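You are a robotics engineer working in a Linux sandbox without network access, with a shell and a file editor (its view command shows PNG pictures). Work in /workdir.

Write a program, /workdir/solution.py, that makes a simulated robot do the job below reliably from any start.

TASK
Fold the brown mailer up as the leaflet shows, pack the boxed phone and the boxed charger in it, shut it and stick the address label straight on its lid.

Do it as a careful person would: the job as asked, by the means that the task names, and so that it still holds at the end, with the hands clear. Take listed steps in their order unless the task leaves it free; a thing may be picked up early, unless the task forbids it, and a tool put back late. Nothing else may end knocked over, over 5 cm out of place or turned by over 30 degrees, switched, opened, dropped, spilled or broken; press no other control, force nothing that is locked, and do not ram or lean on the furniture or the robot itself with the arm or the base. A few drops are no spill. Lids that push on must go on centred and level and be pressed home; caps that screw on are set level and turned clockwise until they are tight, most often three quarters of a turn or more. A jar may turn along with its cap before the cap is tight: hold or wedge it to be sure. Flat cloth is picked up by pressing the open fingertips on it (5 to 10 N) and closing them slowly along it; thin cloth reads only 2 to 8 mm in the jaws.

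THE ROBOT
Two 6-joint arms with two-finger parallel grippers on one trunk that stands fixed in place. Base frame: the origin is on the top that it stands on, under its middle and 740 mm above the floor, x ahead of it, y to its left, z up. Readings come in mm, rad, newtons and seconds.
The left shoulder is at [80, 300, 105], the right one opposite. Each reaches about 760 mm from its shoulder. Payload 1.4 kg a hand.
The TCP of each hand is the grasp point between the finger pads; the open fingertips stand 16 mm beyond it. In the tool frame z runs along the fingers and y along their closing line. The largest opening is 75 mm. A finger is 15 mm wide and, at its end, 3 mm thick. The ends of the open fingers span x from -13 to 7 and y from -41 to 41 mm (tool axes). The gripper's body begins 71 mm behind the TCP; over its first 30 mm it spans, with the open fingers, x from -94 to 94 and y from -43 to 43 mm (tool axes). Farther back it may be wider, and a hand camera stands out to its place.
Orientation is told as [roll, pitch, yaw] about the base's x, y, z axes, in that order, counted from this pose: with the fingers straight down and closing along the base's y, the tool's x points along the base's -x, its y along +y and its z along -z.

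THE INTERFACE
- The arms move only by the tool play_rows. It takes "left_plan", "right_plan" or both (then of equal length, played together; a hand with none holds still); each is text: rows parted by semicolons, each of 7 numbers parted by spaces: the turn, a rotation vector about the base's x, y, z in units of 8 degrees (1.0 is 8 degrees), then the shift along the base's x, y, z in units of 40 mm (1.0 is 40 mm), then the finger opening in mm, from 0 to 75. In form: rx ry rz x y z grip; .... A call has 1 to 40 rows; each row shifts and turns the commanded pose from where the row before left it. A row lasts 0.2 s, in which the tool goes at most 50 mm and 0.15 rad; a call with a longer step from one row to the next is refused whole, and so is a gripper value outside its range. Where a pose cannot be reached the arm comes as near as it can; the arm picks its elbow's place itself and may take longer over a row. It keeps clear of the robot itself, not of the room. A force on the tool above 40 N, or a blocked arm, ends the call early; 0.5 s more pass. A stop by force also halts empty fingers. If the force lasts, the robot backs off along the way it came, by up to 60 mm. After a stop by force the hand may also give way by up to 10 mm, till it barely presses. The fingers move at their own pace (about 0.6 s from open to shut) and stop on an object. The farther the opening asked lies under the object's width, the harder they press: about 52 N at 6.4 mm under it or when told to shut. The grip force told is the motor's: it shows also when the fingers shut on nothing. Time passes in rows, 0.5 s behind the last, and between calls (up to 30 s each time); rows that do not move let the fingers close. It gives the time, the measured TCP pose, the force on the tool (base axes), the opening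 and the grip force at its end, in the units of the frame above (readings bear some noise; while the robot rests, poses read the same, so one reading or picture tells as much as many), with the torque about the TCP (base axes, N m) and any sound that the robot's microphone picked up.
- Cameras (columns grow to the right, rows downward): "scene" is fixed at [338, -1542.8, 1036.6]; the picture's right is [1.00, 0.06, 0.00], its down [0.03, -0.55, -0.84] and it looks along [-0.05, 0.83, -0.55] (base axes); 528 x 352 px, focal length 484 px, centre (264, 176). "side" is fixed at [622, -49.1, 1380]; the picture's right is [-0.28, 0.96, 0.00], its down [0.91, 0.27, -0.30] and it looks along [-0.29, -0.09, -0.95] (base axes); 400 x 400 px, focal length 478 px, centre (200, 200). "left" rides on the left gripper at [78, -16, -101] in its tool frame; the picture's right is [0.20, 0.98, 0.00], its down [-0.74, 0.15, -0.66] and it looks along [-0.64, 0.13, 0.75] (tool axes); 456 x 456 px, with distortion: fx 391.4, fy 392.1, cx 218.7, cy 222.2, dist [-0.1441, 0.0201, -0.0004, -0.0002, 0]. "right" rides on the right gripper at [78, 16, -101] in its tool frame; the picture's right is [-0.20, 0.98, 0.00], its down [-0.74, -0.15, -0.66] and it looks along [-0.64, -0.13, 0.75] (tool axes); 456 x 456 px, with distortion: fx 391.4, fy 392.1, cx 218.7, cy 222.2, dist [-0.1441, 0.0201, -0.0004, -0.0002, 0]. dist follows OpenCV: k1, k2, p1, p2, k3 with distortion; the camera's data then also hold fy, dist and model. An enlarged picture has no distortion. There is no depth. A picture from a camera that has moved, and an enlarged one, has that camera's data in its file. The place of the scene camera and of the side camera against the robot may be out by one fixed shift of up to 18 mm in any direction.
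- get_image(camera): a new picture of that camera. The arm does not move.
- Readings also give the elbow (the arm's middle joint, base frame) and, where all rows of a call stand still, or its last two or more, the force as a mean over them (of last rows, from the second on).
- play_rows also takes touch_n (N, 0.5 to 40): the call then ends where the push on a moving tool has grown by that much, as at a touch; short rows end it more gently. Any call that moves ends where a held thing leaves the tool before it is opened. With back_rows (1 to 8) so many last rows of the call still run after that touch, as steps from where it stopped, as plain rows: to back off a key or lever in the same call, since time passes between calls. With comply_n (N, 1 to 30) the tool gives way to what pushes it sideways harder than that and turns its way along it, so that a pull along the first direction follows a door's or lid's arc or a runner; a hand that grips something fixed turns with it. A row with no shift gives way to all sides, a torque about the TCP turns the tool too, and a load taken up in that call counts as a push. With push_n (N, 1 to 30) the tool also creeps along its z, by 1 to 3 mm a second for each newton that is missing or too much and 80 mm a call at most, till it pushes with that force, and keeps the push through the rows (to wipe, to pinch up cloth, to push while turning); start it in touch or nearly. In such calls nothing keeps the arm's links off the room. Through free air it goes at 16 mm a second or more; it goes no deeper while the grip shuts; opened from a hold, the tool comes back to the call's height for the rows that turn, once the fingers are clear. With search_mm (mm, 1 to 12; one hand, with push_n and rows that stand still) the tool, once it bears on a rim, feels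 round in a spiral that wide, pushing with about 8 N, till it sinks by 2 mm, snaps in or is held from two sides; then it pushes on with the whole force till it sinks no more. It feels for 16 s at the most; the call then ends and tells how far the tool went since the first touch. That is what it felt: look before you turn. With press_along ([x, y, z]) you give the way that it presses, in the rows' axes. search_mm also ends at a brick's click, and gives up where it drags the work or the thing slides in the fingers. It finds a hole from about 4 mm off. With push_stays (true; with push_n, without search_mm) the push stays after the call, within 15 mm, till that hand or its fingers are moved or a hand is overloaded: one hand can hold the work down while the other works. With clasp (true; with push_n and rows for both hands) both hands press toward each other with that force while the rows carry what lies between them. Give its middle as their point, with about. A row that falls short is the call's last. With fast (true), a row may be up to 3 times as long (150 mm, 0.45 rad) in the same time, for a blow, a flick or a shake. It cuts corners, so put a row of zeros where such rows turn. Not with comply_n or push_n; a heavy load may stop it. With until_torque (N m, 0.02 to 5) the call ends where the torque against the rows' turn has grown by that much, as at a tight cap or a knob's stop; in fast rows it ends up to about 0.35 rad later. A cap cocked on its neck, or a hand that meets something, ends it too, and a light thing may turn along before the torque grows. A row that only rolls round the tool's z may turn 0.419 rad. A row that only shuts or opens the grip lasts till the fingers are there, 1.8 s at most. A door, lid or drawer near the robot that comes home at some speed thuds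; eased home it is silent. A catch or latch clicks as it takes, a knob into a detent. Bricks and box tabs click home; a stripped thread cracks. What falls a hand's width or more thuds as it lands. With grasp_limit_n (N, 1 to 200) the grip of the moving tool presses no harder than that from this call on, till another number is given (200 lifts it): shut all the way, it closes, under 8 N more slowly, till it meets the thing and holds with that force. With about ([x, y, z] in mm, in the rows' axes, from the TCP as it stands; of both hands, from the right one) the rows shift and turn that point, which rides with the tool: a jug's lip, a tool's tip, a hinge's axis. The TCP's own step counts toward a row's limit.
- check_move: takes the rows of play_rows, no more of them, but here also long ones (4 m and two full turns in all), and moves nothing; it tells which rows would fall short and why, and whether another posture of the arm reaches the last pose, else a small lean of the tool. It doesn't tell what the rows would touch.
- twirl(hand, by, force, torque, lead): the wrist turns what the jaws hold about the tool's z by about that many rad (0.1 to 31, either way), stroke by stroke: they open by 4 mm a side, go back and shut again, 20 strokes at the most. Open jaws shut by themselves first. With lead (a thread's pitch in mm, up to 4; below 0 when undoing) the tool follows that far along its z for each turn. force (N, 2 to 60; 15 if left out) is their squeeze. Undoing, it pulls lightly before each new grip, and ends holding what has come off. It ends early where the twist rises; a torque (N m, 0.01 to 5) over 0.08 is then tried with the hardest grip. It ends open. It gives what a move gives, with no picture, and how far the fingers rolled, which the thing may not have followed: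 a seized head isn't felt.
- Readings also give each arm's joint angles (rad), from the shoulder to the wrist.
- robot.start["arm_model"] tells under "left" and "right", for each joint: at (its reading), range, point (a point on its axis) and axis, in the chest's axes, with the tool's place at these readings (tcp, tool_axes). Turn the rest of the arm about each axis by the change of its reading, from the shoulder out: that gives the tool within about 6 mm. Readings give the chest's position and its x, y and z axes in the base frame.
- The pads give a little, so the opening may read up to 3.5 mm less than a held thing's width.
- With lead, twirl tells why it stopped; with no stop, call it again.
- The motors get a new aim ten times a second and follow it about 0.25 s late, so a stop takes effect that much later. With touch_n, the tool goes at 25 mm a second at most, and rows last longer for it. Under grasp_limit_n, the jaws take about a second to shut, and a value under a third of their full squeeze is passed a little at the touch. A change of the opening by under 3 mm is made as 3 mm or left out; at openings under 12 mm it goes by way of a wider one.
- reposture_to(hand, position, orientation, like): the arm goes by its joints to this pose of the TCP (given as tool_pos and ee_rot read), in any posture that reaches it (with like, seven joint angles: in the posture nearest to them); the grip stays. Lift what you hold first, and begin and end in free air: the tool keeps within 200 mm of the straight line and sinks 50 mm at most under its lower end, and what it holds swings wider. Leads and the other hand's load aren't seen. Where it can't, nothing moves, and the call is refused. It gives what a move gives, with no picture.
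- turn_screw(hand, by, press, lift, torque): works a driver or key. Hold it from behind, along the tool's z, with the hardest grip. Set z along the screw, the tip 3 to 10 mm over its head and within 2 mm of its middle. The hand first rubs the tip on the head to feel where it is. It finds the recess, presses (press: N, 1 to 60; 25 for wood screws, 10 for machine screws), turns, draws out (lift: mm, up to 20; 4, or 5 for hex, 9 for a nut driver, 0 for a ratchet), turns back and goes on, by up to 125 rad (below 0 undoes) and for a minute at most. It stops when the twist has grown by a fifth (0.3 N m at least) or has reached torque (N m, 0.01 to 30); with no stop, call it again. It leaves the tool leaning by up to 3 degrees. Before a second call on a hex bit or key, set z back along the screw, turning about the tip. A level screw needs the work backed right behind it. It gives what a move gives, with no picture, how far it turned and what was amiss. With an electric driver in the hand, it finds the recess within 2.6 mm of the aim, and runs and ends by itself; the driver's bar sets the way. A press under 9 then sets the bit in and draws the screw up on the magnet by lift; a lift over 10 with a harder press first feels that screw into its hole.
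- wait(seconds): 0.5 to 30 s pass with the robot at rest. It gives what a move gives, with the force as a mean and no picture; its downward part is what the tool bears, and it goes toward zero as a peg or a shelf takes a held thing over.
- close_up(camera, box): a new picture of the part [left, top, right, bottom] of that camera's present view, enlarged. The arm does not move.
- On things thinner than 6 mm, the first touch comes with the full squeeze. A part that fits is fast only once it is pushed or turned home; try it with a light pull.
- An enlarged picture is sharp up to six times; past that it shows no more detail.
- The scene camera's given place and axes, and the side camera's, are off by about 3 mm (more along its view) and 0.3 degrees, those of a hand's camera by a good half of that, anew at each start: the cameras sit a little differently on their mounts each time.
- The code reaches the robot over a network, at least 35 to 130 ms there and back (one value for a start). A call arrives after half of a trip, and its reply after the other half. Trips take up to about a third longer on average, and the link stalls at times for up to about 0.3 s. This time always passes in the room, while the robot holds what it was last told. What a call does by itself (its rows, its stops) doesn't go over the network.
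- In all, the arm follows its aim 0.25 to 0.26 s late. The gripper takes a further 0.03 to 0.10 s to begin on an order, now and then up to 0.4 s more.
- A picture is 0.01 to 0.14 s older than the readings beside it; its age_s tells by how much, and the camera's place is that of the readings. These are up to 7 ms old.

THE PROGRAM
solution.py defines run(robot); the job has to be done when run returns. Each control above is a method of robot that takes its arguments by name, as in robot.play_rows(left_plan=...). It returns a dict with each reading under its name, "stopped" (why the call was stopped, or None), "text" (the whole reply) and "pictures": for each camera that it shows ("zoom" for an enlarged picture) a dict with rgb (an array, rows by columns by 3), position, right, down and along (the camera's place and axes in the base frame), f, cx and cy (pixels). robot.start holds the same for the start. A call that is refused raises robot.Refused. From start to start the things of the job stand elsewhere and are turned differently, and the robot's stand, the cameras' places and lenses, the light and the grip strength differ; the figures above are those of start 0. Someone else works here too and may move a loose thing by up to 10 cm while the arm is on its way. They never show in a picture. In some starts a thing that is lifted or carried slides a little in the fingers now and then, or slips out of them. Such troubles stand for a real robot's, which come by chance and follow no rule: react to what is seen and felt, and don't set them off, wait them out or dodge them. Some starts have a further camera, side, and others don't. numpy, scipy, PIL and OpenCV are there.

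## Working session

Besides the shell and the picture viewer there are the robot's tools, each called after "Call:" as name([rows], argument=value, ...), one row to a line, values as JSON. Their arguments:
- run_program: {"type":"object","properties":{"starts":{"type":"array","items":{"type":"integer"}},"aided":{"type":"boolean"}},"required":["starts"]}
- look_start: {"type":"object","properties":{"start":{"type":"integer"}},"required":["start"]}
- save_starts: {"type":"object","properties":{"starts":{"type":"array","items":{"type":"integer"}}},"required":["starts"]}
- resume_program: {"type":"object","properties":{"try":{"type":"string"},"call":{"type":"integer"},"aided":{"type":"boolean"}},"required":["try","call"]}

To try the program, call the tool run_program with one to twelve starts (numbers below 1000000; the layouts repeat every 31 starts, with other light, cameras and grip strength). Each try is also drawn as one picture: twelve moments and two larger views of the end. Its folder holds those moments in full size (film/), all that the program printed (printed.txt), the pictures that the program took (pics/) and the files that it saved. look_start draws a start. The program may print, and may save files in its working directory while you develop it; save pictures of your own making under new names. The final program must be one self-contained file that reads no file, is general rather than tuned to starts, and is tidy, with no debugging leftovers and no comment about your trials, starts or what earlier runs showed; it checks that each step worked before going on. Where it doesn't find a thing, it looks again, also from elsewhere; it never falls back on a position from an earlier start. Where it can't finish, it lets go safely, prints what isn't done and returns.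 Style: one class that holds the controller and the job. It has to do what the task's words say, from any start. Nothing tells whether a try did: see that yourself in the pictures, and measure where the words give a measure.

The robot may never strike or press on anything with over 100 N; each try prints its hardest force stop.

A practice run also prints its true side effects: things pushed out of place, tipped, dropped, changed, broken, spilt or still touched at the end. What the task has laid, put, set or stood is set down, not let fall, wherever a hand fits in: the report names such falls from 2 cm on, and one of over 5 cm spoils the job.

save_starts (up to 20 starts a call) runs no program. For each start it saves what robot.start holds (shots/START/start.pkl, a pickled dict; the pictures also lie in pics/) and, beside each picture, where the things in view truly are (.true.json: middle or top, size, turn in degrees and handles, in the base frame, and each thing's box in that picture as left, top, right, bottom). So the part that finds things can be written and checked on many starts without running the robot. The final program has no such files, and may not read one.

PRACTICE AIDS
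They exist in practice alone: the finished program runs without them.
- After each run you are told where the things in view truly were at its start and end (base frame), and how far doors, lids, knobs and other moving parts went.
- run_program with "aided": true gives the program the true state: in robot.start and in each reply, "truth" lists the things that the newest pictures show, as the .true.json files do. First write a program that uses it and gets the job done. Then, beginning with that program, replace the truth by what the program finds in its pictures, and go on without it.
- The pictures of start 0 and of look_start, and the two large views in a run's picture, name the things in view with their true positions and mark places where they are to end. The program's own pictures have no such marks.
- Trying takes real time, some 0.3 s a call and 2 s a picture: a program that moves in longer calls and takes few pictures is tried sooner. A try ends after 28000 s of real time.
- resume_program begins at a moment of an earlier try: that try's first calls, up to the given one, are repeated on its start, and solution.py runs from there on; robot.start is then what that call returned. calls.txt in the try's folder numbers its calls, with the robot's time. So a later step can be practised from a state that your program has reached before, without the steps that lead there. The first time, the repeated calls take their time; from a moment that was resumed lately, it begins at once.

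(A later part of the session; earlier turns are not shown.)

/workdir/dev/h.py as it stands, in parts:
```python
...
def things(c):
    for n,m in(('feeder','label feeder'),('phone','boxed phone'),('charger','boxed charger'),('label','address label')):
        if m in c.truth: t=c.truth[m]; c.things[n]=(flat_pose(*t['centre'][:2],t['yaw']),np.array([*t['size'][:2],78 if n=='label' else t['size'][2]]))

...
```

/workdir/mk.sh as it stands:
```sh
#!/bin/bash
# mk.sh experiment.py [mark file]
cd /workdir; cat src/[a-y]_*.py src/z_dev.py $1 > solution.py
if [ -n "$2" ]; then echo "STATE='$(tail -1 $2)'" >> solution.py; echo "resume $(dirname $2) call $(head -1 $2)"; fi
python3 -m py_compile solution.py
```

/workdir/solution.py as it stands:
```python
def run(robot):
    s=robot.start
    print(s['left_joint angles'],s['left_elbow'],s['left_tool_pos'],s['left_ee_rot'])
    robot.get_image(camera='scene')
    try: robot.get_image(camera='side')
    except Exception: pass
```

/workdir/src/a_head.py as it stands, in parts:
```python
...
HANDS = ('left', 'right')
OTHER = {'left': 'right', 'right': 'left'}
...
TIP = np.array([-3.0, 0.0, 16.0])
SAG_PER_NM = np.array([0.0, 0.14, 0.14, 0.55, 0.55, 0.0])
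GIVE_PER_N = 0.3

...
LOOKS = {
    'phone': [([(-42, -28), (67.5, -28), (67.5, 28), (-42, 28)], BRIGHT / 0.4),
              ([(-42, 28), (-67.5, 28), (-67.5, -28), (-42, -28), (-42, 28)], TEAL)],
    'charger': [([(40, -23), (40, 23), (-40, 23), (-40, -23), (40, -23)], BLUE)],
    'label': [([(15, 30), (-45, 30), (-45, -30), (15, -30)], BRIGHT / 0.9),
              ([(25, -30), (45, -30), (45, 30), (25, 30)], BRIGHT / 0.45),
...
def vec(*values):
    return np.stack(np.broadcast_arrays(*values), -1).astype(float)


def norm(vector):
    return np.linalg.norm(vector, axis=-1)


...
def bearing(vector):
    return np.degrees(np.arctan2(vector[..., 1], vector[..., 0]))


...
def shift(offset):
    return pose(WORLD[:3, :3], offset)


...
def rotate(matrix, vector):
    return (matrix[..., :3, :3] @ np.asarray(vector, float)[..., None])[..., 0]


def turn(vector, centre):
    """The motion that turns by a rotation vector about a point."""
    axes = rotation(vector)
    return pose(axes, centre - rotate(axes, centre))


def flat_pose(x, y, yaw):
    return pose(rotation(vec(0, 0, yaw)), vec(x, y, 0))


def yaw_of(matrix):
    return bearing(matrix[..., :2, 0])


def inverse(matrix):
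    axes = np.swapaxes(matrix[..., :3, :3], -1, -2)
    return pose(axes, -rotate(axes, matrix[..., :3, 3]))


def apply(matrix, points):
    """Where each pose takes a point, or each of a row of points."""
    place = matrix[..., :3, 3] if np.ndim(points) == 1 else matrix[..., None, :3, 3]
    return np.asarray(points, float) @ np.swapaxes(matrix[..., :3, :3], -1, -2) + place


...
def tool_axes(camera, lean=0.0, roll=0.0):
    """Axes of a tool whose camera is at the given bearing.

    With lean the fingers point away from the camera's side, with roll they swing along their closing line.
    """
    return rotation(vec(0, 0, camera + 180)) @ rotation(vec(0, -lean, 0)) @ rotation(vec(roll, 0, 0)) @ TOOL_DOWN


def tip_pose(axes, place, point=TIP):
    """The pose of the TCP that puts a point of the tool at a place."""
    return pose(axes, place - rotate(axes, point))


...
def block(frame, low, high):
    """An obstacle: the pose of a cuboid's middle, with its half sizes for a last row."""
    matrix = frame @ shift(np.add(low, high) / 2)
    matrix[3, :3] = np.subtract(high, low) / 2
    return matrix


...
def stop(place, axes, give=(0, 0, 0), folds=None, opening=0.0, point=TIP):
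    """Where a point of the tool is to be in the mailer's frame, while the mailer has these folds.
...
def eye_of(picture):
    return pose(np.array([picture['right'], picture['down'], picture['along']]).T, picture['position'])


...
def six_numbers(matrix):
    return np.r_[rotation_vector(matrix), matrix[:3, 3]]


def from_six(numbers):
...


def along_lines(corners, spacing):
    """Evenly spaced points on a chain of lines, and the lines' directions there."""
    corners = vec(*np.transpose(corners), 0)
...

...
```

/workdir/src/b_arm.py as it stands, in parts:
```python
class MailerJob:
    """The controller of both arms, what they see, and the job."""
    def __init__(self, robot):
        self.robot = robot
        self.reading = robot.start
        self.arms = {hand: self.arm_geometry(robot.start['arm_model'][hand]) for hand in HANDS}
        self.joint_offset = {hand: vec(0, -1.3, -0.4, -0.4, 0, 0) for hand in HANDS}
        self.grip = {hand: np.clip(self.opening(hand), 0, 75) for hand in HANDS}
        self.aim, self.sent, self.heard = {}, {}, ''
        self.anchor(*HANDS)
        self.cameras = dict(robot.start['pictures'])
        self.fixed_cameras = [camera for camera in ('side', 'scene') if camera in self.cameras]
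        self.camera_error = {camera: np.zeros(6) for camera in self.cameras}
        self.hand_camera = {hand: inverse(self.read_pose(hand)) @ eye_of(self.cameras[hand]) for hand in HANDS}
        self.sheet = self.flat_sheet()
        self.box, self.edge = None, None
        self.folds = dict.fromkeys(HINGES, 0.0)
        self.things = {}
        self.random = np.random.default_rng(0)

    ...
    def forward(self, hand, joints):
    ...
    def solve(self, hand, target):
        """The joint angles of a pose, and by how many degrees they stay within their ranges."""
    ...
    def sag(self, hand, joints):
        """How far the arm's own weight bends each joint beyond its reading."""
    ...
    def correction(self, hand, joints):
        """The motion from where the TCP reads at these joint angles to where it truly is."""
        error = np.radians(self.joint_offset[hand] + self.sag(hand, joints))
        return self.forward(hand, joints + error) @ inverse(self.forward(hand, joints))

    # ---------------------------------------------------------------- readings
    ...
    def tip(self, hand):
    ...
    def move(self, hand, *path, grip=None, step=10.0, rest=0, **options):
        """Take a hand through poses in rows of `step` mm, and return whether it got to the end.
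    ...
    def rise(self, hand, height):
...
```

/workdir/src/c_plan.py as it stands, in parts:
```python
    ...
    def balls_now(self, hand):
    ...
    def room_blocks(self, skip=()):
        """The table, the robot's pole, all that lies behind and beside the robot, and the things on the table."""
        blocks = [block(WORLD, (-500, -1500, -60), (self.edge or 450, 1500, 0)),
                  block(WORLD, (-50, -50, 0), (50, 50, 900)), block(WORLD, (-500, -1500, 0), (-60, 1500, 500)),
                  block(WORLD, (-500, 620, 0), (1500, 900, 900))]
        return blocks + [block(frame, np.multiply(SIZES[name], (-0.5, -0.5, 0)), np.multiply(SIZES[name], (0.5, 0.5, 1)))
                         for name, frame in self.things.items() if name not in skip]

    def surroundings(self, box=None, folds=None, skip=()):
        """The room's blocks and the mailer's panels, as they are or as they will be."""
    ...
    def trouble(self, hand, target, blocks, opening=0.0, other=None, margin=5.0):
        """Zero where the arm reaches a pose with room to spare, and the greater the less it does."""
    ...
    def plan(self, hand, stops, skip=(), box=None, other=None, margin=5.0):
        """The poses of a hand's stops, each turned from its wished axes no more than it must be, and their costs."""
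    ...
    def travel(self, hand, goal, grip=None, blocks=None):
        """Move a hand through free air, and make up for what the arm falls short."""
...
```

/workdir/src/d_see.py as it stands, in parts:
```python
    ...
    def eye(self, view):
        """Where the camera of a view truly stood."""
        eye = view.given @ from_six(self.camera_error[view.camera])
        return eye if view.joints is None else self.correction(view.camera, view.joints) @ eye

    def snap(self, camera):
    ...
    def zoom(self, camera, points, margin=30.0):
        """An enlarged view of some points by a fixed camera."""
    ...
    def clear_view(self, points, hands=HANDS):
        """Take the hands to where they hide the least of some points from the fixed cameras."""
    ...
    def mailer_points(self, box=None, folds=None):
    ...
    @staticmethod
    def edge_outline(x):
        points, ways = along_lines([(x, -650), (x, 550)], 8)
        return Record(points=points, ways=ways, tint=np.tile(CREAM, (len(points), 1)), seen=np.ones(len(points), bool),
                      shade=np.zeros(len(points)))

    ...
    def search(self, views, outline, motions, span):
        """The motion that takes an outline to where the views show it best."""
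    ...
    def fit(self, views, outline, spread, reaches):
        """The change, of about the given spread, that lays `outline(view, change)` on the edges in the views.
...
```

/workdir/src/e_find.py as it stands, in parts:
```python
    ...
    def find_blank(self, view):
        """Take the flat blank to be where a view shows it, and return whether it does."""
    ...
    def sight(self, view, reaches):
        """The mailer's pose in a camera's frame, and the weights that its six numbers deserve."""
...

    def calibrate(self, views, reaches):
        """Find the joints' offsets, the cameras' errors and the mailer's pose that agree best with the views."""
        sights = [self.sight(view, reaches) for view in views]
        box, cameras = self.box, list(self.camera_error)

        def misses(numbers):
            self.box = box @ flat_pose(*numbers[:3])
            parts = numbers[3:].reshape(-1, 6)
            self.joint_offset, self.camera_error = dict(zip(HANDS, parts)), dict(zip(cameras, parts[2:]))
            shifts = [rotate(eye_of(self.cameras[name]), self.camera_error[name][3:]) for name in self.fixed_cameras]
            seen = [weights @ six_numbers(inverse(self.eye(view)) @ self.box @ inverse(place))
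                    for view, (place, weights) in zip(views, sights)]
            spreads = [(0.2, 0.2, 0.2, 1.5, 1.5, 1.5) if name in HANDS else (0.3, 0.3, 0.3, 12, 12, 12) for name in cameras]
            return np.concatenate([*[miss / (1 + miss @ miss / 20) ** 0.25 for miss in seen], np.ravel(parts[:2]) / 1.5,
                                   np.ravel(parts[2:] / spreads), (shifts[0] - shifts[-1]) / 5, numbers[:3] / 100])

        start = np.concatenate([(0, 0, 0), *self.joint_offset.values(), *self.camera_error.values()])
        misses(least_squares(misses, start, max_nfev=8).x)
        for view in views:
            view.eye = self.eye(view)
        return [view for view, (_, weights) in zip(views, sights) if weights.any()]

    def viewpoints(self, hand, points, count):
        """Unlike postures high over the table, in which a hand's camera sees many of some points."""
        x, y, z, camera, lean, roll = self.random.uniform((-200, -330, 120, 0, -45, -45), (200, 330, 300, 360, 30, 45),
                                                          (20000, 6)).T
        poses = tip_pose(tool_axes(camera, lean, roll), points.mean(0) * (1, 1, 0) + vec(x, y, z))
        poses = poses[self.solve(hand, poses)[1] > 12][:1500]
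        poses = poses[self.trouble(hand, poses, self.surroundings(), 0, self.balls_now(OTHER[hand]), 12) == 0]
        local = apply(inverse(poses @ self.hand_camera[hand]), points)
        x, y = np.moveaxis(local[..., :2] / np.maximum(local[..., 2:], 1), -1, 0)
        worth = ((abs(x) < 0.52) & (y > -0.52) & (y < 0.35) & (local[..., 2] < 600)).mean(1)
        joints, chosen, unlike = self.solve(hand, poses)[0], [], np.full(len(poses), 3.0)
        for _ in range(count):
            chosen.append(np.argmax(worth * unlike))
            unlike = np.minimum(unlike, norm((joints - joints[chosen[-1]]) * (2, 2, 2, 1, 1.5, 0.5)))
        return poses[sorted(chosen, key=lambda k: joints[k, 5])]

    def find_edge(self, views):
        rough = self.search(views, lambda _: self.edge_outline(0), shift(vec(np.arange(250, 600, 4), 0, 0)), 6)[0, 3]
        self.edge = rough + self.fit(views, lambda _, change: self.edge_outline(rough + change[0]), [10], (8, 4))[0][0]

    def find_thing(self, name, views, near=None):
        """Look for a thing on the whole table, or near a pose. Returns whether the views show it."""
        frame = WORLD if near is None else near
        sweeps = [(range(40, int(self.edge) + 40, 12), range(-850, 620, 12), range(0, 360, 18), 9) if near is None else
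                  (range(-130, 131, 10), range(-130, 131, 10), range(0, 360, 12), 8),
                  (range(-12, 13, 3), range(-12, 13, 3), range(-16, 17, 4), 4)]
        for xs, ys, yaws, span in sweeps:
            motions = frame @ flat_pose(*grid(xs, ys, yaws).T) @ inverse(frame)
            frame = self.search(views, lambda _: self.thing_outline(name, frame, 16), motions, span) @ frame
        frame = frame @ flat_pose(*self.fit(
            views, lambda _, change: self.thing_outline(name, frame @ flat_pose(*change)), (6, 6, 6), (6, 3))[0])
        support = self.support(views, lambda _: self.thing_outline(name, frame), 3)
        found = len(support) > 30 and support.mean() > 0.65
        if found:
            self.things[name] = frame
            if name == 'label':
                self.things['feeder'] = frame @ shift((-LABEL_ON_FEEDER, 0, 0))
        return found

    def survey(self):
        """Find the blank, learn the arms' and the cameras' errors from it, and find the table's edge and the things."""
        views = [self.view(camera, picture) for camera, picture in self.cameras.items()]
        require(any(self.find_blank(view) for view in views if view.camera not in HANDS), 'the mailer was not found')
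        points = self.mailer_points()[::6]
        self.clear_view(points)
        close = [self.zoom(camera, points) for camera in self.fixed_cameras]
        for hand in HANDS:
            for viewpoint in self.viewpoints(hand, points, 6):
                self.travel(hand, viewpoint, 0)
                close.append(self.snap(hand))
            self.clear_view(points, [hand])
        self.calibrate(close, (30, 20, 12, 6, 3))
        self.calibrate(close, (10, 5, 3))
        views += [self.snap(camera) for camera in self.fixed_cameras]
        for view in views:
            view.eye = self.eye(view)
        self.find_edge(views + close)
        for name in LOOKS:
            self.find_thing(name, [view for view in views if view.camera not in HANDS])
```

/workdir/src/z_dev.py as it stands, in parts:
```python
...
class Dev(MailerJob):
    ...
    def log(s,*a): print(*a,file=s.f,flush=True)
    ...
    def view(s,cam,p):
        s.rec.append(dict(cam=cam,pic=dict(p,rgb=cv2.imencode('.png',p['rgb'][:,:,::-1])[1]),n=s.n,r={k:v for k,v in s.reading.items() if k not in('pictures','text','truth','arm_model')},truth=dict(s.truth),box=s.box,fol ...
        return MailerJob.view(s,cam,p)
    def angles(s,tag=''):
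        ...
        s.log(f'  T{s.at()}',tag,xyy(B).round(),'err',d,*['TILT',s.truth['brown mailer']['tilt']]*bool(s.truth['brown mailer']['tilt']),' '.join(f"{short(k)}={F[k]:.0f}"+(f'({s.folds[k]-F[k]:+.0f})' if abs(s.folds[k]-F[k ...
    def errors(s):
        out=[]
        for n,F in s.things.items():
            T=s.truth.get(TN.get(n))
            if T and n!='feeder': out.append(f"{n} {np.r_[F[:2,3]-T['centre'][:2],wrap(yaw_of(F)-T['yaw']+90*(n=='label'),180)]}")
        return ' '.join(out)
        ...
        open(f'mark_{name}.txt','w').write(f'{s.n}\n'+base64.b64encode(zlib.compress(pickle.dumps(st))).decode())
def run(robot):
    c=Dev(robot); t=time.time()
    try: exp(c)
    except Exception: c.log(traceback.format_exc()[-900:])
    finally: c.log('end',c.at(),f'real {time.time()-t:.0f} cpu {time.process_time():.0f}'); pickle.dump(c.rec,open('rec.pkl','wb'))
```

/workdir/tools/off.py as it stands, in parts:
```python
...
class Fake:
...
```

```bash
cd /workdir && python3 - <<'E'
def sub(f,*pairs):
    s=open(f).read()
    for a,b in zip(pairs[::2],pairs[1::2]):
        assert a in s,(f,a); s=s.replace(a,b)
    open(f,'w').write(s)
open('tools/sub.py','w').write('''def sub(f,*pairs):
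    s=open(f).read()
    for a,b in zip(pairs[::2],pairs[1::2]):
        assert a in s,(f,a); s=s.replace(a,b)
    open(f,'w').write(s)
def cut(f,a,b,new):
    s=open(f).read(); i=s.index(a); j=s.index(b,i) if b else len(s); open(f,'w').write(s[:i]+new+s[j:])
''')
exec(open('tools/sub.py').read())
sub('src/a_head.py',"SAG_PER_NM = np.array([0.0, 0.14, 0.14, 0.55, 0.55, 0.0])\n","""SAG_PER_NM = np.array([0.0, 0.1, 0.13, 0.42, 0.55, 0.0])
# How far the joints' zeros, and the turn and place of an arm's base or of a camera, may be from what the robot tells.
DOUBTS = {'joints': (0.5, 1, 1, 2, 2, 2), 'base': (0.4, 0.4, 0.01, 4, 4, 4),
          'hand camera': (0.2, 0.2, 0.2, 1.7, 1.7, 1.7), 'fixed camera': (0.3, 0.3, 0.3, 12, 12, 12)}
""")
sub('src/b_arm.py',"""        self.joint_offset = {hand: vec(0, -1.3, -0.4, -0.4, 0, 0) for hand in HANDS}
""","""        self.cameras = dict(robot.start['pictures'])
        self.fixed_cameras = [camera for camera in ('side', 'scene') if camera in self.cameras]
        self.errors = {part: np.zeros(6) for part in (*product(HANDS, ('joints', 'base', 'hand camera')),
                                                      *product(self.fixed_cameras, ['fixed camera']))}
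""","""        self.cameras = dict(robot.start['pictures'])
        self.fixed_cameras = [camera for camera in ('side', 'scene') if camera in self.cameras]
        self.camera_error = {camera: np.zeros(6) for camera in self.cameras}
""","","self.box, self.edge = None, None","self.box, self.edge, self.wall = None, np.inf, self.arms['left'].foot[1] + 120",
"""        error = np.radians(self.joint_offset[hand] + self.sag(hand, joints))
        return self.forward(hand, joints + error) @ inverse(self.forward(hand, joints))
""","""        bent = joints + np.radians(self.errors[hand, 'joints'] + self.sag(hand, joints))
        (true, read), base = self.forward(hand, np.array([bent, joints])), self.errors[hand, 'base']
        return shift(base[3:]) @ turn(base[:3], self.arms[hand].foot) @ true @ inverse(read)
""")
sub('src/c_plan.py',"(self.edge or 450, 1500, 0)","(min(self.edge, 900), 1500, 0)","(-500, 620, 0), (1500, 900, 900)","(-500, self.wall - 8, -300), (1500, 1500, 900)")
sub('src/d_see.py',"""        eye = view.given @ from_six(self.camera_error[view.camera])
        return eye if view.joints is None else self.correction(view.camera, view.joints) @ eye
""","""        if view.camera not in HANDS:
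            return view.given @ from_six(self.errors[view.camera, 'fixed camera'])
        return self.correction(view.camera, view.joints) @ view.given @ from_six(self.errors[view.camera, 'hand camera'])
""","""    def edge_outline(x):
        points, ways = along_lines([(x, -650), (x, 550)], 8)
""","""    def edge_outline(*corners):
        points, ways = along_lines(corners, 8)
""")
cut('src/e_find.py',"    def calibrate(","    def find_thing(",'''    def calibrate(self, views, reaches):
        """Find the errors of the arms and the cameras, and the mailer's pose, that agree best with the views."""
        sights = [self.sight(view, reaches) for view in views]
        box, doubts = self.box, [DOUBTS[kind] for _, kind in self.errors]

        def misses(numbers):
            self.box = box @ flat_pose(*numbers[:3])
            self.errors = dict(zip(self.errors, numbers[3:].reshape(-1, 6)))
            shifts = [rotate(eye_of(self.cameras[name]), self.errors[name, 'fixed camera'][3:])
                      for name in self.fixed_cameras]
            seen = [weights @ six_numbers(inverse(self.eye(view)) @ self.box @ inverse(place))
                    for view, (place, weights) in zip(views, sights)]
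            return np.concatenate([*[miss / (1 + miss @ miss / 20) ** 0.25 for miss in seen], numbers[:3] / 100,
                                   numbers[3:] / np.ravel(doubts), (shifts[0] - shifts[-1]) / 6])

        misses(least_squares(misses, np.concatenate([(0, 0, 0), *self.errors.values()]), max_nfev=6).x)
        for view in views:
            view.eye = self.eye(view)
        return [view for view, (_, weights) in zip(views, sights) if weights.any()]

    def viewpoints(self, hand, points, count):
        """Unlike postures well over the table, in which a hand's camera sees many of some points."""
        x, y, z, camera, lean, roll = self.random.uniform((-100, -330, 90, 0, -45, -50), (230, 330, 240, 360, 40, 50),
                                                          (30000, 6)).T
        poses = tip_pose(tool_axes(camera, lean, roll), self.box[:3, 3] + vec(x, y, z))
        poses = poses[(self.solve(hand, poses)[1] > 10) & (norm(poses[:, :2, 3] - self.arms[hand].foot[:2]) > 240)][:2000]
        poses = poses[self.trouble(hand, poses, self.surroundings(), 0, self.balls_now(OTHER[hand]), 10) == 0]
        local = apply(inverse(poses @ self.hand_camera[hand]), points)
        x, y = np.moveaxis(local[..., :2] / np.maximum(local[..., 2:], 1), -1, 0)
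        worth = np.minimum(0.7, ((abs(x) < 0.52) & (y > -0.52) & (y < 0.3) & (local[..., 2] < 550)).mean(1))
        joints, chosen, unlike = self.solve(hand, poses)[0], [], np.full(len(poses), 3.0)
        for _ in range(count):
            chosen.append(np.argmax(worth ** 1.5 * unlike))
            unlike = np.minimum(unlike, norm((joints - joints[chosen[-1]]) * (2, 2, 2, 1.5, 1.5, 0.5)))
        return poses[sorted(chosen, key=lambda k: joints[k, 5])]

    def find_edge(self, views, ends, way, distances):
        """How far from a line, in the given direction, the views show an edge of the table; None if they don't."""
        way = vec(*way, 0)
        far = self.search(views, lambda _: self.edge_outline(*ends), shift(np.outer(distances, way)), 6)[:3, 3] @ way

        def outline(_, change=(0,)):
            return self.edge_outline(*(ends + (far + change[0]) * way[:2]))

        far += self.fit(views, outline, [10], (8, 4))[0][0]
        support = self.support(views, outline, 8)
        return far if len(support) > 15 and support.mean() > 0.6 else None

    def find_table(self, views):
        """Find the table's front edge, and its left end, where the wall stands."""
        self.edge = self.find_edge(views, [(0, -650), (0, self.wall)], (1, 0), range(250, 600, 4)) or self.edge
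        self.wall = self.find_edge(views, [(min(self.edge, 600), 0), (-50, 0)], (0, 1), range(400, 1000, 4)) or self.wall

''')
cut('src/e_find.py',"        points = self.mailer_points()[::6]",None,'''        points = self.mailer_points()[::6]
        for name in LOOKS:
            self.find_thing(name, views)
        self.clear_view(points)
        close = [self.zoom(camera, points) for camera in self.fixed_cameras]
        for hand in HANDS:
            for viewpoint in self.viewpoints(hand, points, 8):
                self.travel(hand, viewpoint, 0)
                close.append(self.snap(hand))
            self.clear_view(points, [hand])
        self.calibrate(close, (30, 20, 12, 6, 3))
        self.calibrate(close, (10, 5, 3))
        views += [self.snap(camera) for camera in self.fixed_cameras]
        for view in views:
            view.eye = self.eye(view)
        self.find_table(views + close)
        for name in LOOKS:
            self.find_thing(name, [view for view in views if view.camera not in HANDS])
''')
sub('src/e_find.py',"range(40, int(self.edge) + 40, 12), range(-850, 620, 12)","range(40, 460, 12), range(-850, 620, 12)")
sub('src/z_dev.py',"jo=dict(s.joint_offset),ce=dict(s.camera_error)","err=dict(s.errors),wall=s.wall","    def errors(s):","    def misses(s):","traceback.format_exc()[-900:]","tb()","def run(robot):","""def tb():
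    import sys; e=sys.exc_info(); return 'EXC '+repr(e[1])[:200]+' '+'>'.join(f'{f.name}:{f.lineno}' for f in traceback.extract_tb(e[2])[1:])
def run(robot):""")
E
cat > dev/y1.py <<'E'
def exp(c):
    c.survey(); c.angles('survey'); c.log('edge',round(c.edge,1),round(c.wall),c.misses(),*[c.errors[h,k] for h in HANDS for k in('joints','base')])
    T=[]
    for h in HANDS:
        out=[]
        for X,Y in((20,80),(20,-80),(-100,80),(-100,-80),(20,200),(20,-200),(-170,0)):
            p=apply(c.box,[X,Y,0]); hd=bearing(p-c.arms[h].foot); r=norm(p-c.arms[h].foot)
            if r>620 or r<170 or p[0]>c.edge-15: continue
            P,k=c.plan(h,[stop([X,Y,z],tool_axes(hd+180-yaw_of(c.box),max(0,(r-360)/5)),(10,20,30)) for z in(11,40)],other=c.balls_now(OTHER[h]))
            if k.max()>5: continue
            c.travel(h,P[1],0); c.move(h,P[0]); c.move(h,rest=9,push_n=5,press_along=[0,0,-1])
            T.append((h,{k:v for k,v in c.reading.items() if k not in('pictures','text','truth')})); out.append(c.tip(h).round(1)); c.rise(h,30)
        c.log(h,*out); c.clear_view(c.mailer_points(),[h])
    pickle.dump(T,open('touch.pkl','wb'))
E
cat > /tmp/t3.py <<'E'
exec(open('/workdir/tools/off.py').read())
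for k in(1,15,28,6):
    c=MailerJob(Fake(k)); views=[c.view(n,p) for n,p in c.cameras.items()]
    t=time.time(); any(c.find_blank(v) for v in views if v.camera not in HANDS)
    for n in LOOKS: c.find_thing(n,views)
    c.find_table(views); print(k,c.edge,c.wall,{n:F[:2,3].round() for n,F in c.things.items()},time.time()-t)
    for h in HANDS:
        V=c.viewpoints(h,c.mailer_points()[::6],8); print(h,*np.degrees(c.solve(h,V)[0]).round().astype(int))
E
python3 /tmp/t3.py; ./mk.sh dev/y1.py
```

```text
1 419.5715473349564 446.7750141880009 {'phone': array([ 298., -627.]), 'charger': array([ 158., -591.]), 'label': array([286., 126.]), 'feeder': array([249., 117.])} 9.113614559173584
left [  79    7  101   45  125 -100] [ 54   0 106  45  74 -92] [ 74 -14 137  17 123 -86] [ 39 -19 140  20  50 -84] [ 75  19  73  75 114 -62] [ 50  41  54  76  62 -48] [ 29  24  89  72  47 -12] [ 36   0 122  38  36  71]
right [  41    9   97   74  106 -106] [ -41    4  104   64   71 -106] [  8 -19 120  67  95 -93] [ 51 -25 130  52 111 -89] [18  0 98 77 64 83] [-30  -6 104  78  46  86] [-90 -20 125  70  48  96] [ 50 -13 108  75 107  98]
15 370.96204292008974 443.71432559512573 {'phone': array([ 268., -574.]), 'charger': array([ 118., -641.])} 8.907095909118652
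left [  44   14   94   50   66 -106] [ 56  36  59  77  70 -83] [ 64 -15 119  45  79 -83] [ 80   4  87  75 109 -33] [ 80 -23 136  35 114 -33] [ 62   1 101  57  72  19] [50 14 93 78 31 44] [ 41 -20 139  35  37  78]
right [  17    3  104   73   84 -108] [ -34   -7  108   73   69 -105] [ 62 -20 125  59 114 -80] [ 61 -12 120  59  91  91] [ 32 -11 113  77  68  92] [-67   2 124  72  40  96] [ 80  28  69  78 108 102] [ -5  19 105  71  38 108]
28 417.4460053611319 428.861864006424 {'phone': array([ 316., -663.]), 'charger': array([ 145., -619.]), 'label': array([333., 114.]), 'feeder': array([298.,  99.])} 9.207692861557007
left [  26    4  118   29   40 -103] [  80   -3  119   27  118 -101] [ 66   9  96  43  80 -81] [ 58 -13 137   7  63 -68] [ 43  29  75  78  45 -60] [ 75  36  57  69  94 -48] [ 59   7 108  29  53  31] [53 47 46 74 43 57]
right [  60    4  102   73  115 -106] [  21   -2  121   73  136 -106] [-15  -5 116  77 113 -92] [-21  -7 100  75  93 102] [-97   1 103  77  58 103] [-41   2 122  72  49 104] [  3  11 107  77  53 106] [ 65 -13 100  76 118 107]
6 365.58162081483965 779.757043051725 {'phone': array([ 256., -239.]), 'charger': array([ 149., -202.]), 'label': array([249., 508.]), 'feeder': array([211., 515.])} 8.55626630783081
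left [  40    7   98   72   82 -108] [  14  -19  132   51   48 -106] [ 74 -16 118  72 126 -85] [66  8 95 75 87 92] [ 22  -2 113  75  43 100] [ 33 -18 154   6  43 101] [ 50 -24 108  62  73 104] [ -9  28  87  76  38 106]
right [  32  -15  129   30   60 -105] [  72   -8   91   75   98 -104] [ 78  35  55  77 113 -99] [ 80 -40 149  26 111 -94] [ 44   1 102  75  64 -73] [ 75 -15 117  57 101 -26] [ 38  -3 110  65  38  46] [76 16 71 74 94 96]
```

```bash
cd /workdir && python3 - <<'E'
exec(open('tools/sub.py').read())
sub('src/e_find.py',"""        for name in LOOKS:
            self.find_thing(name, views)
        self.clear_view(points)""","""        self.find_table(views)
        self.clear_view(points)""","(-100, -330, 90, 0, -45, -50)","(-100, -330, 95, 0, -45, -50)")
sub('src/c_plan.py',"        blocks = [block(WORLD, (-500, -1500, -60), (min(self.edge, 900), 1500, 0)),","        top = 0 if self.things else SIZES['feeder'][2]\n        blocks = [block(WORLD, (-500, -1500, -60), (min(self.edge, 900), 1500, top)),")
E
./mk.sh dev/y1.py
```

```text
(no output)
```

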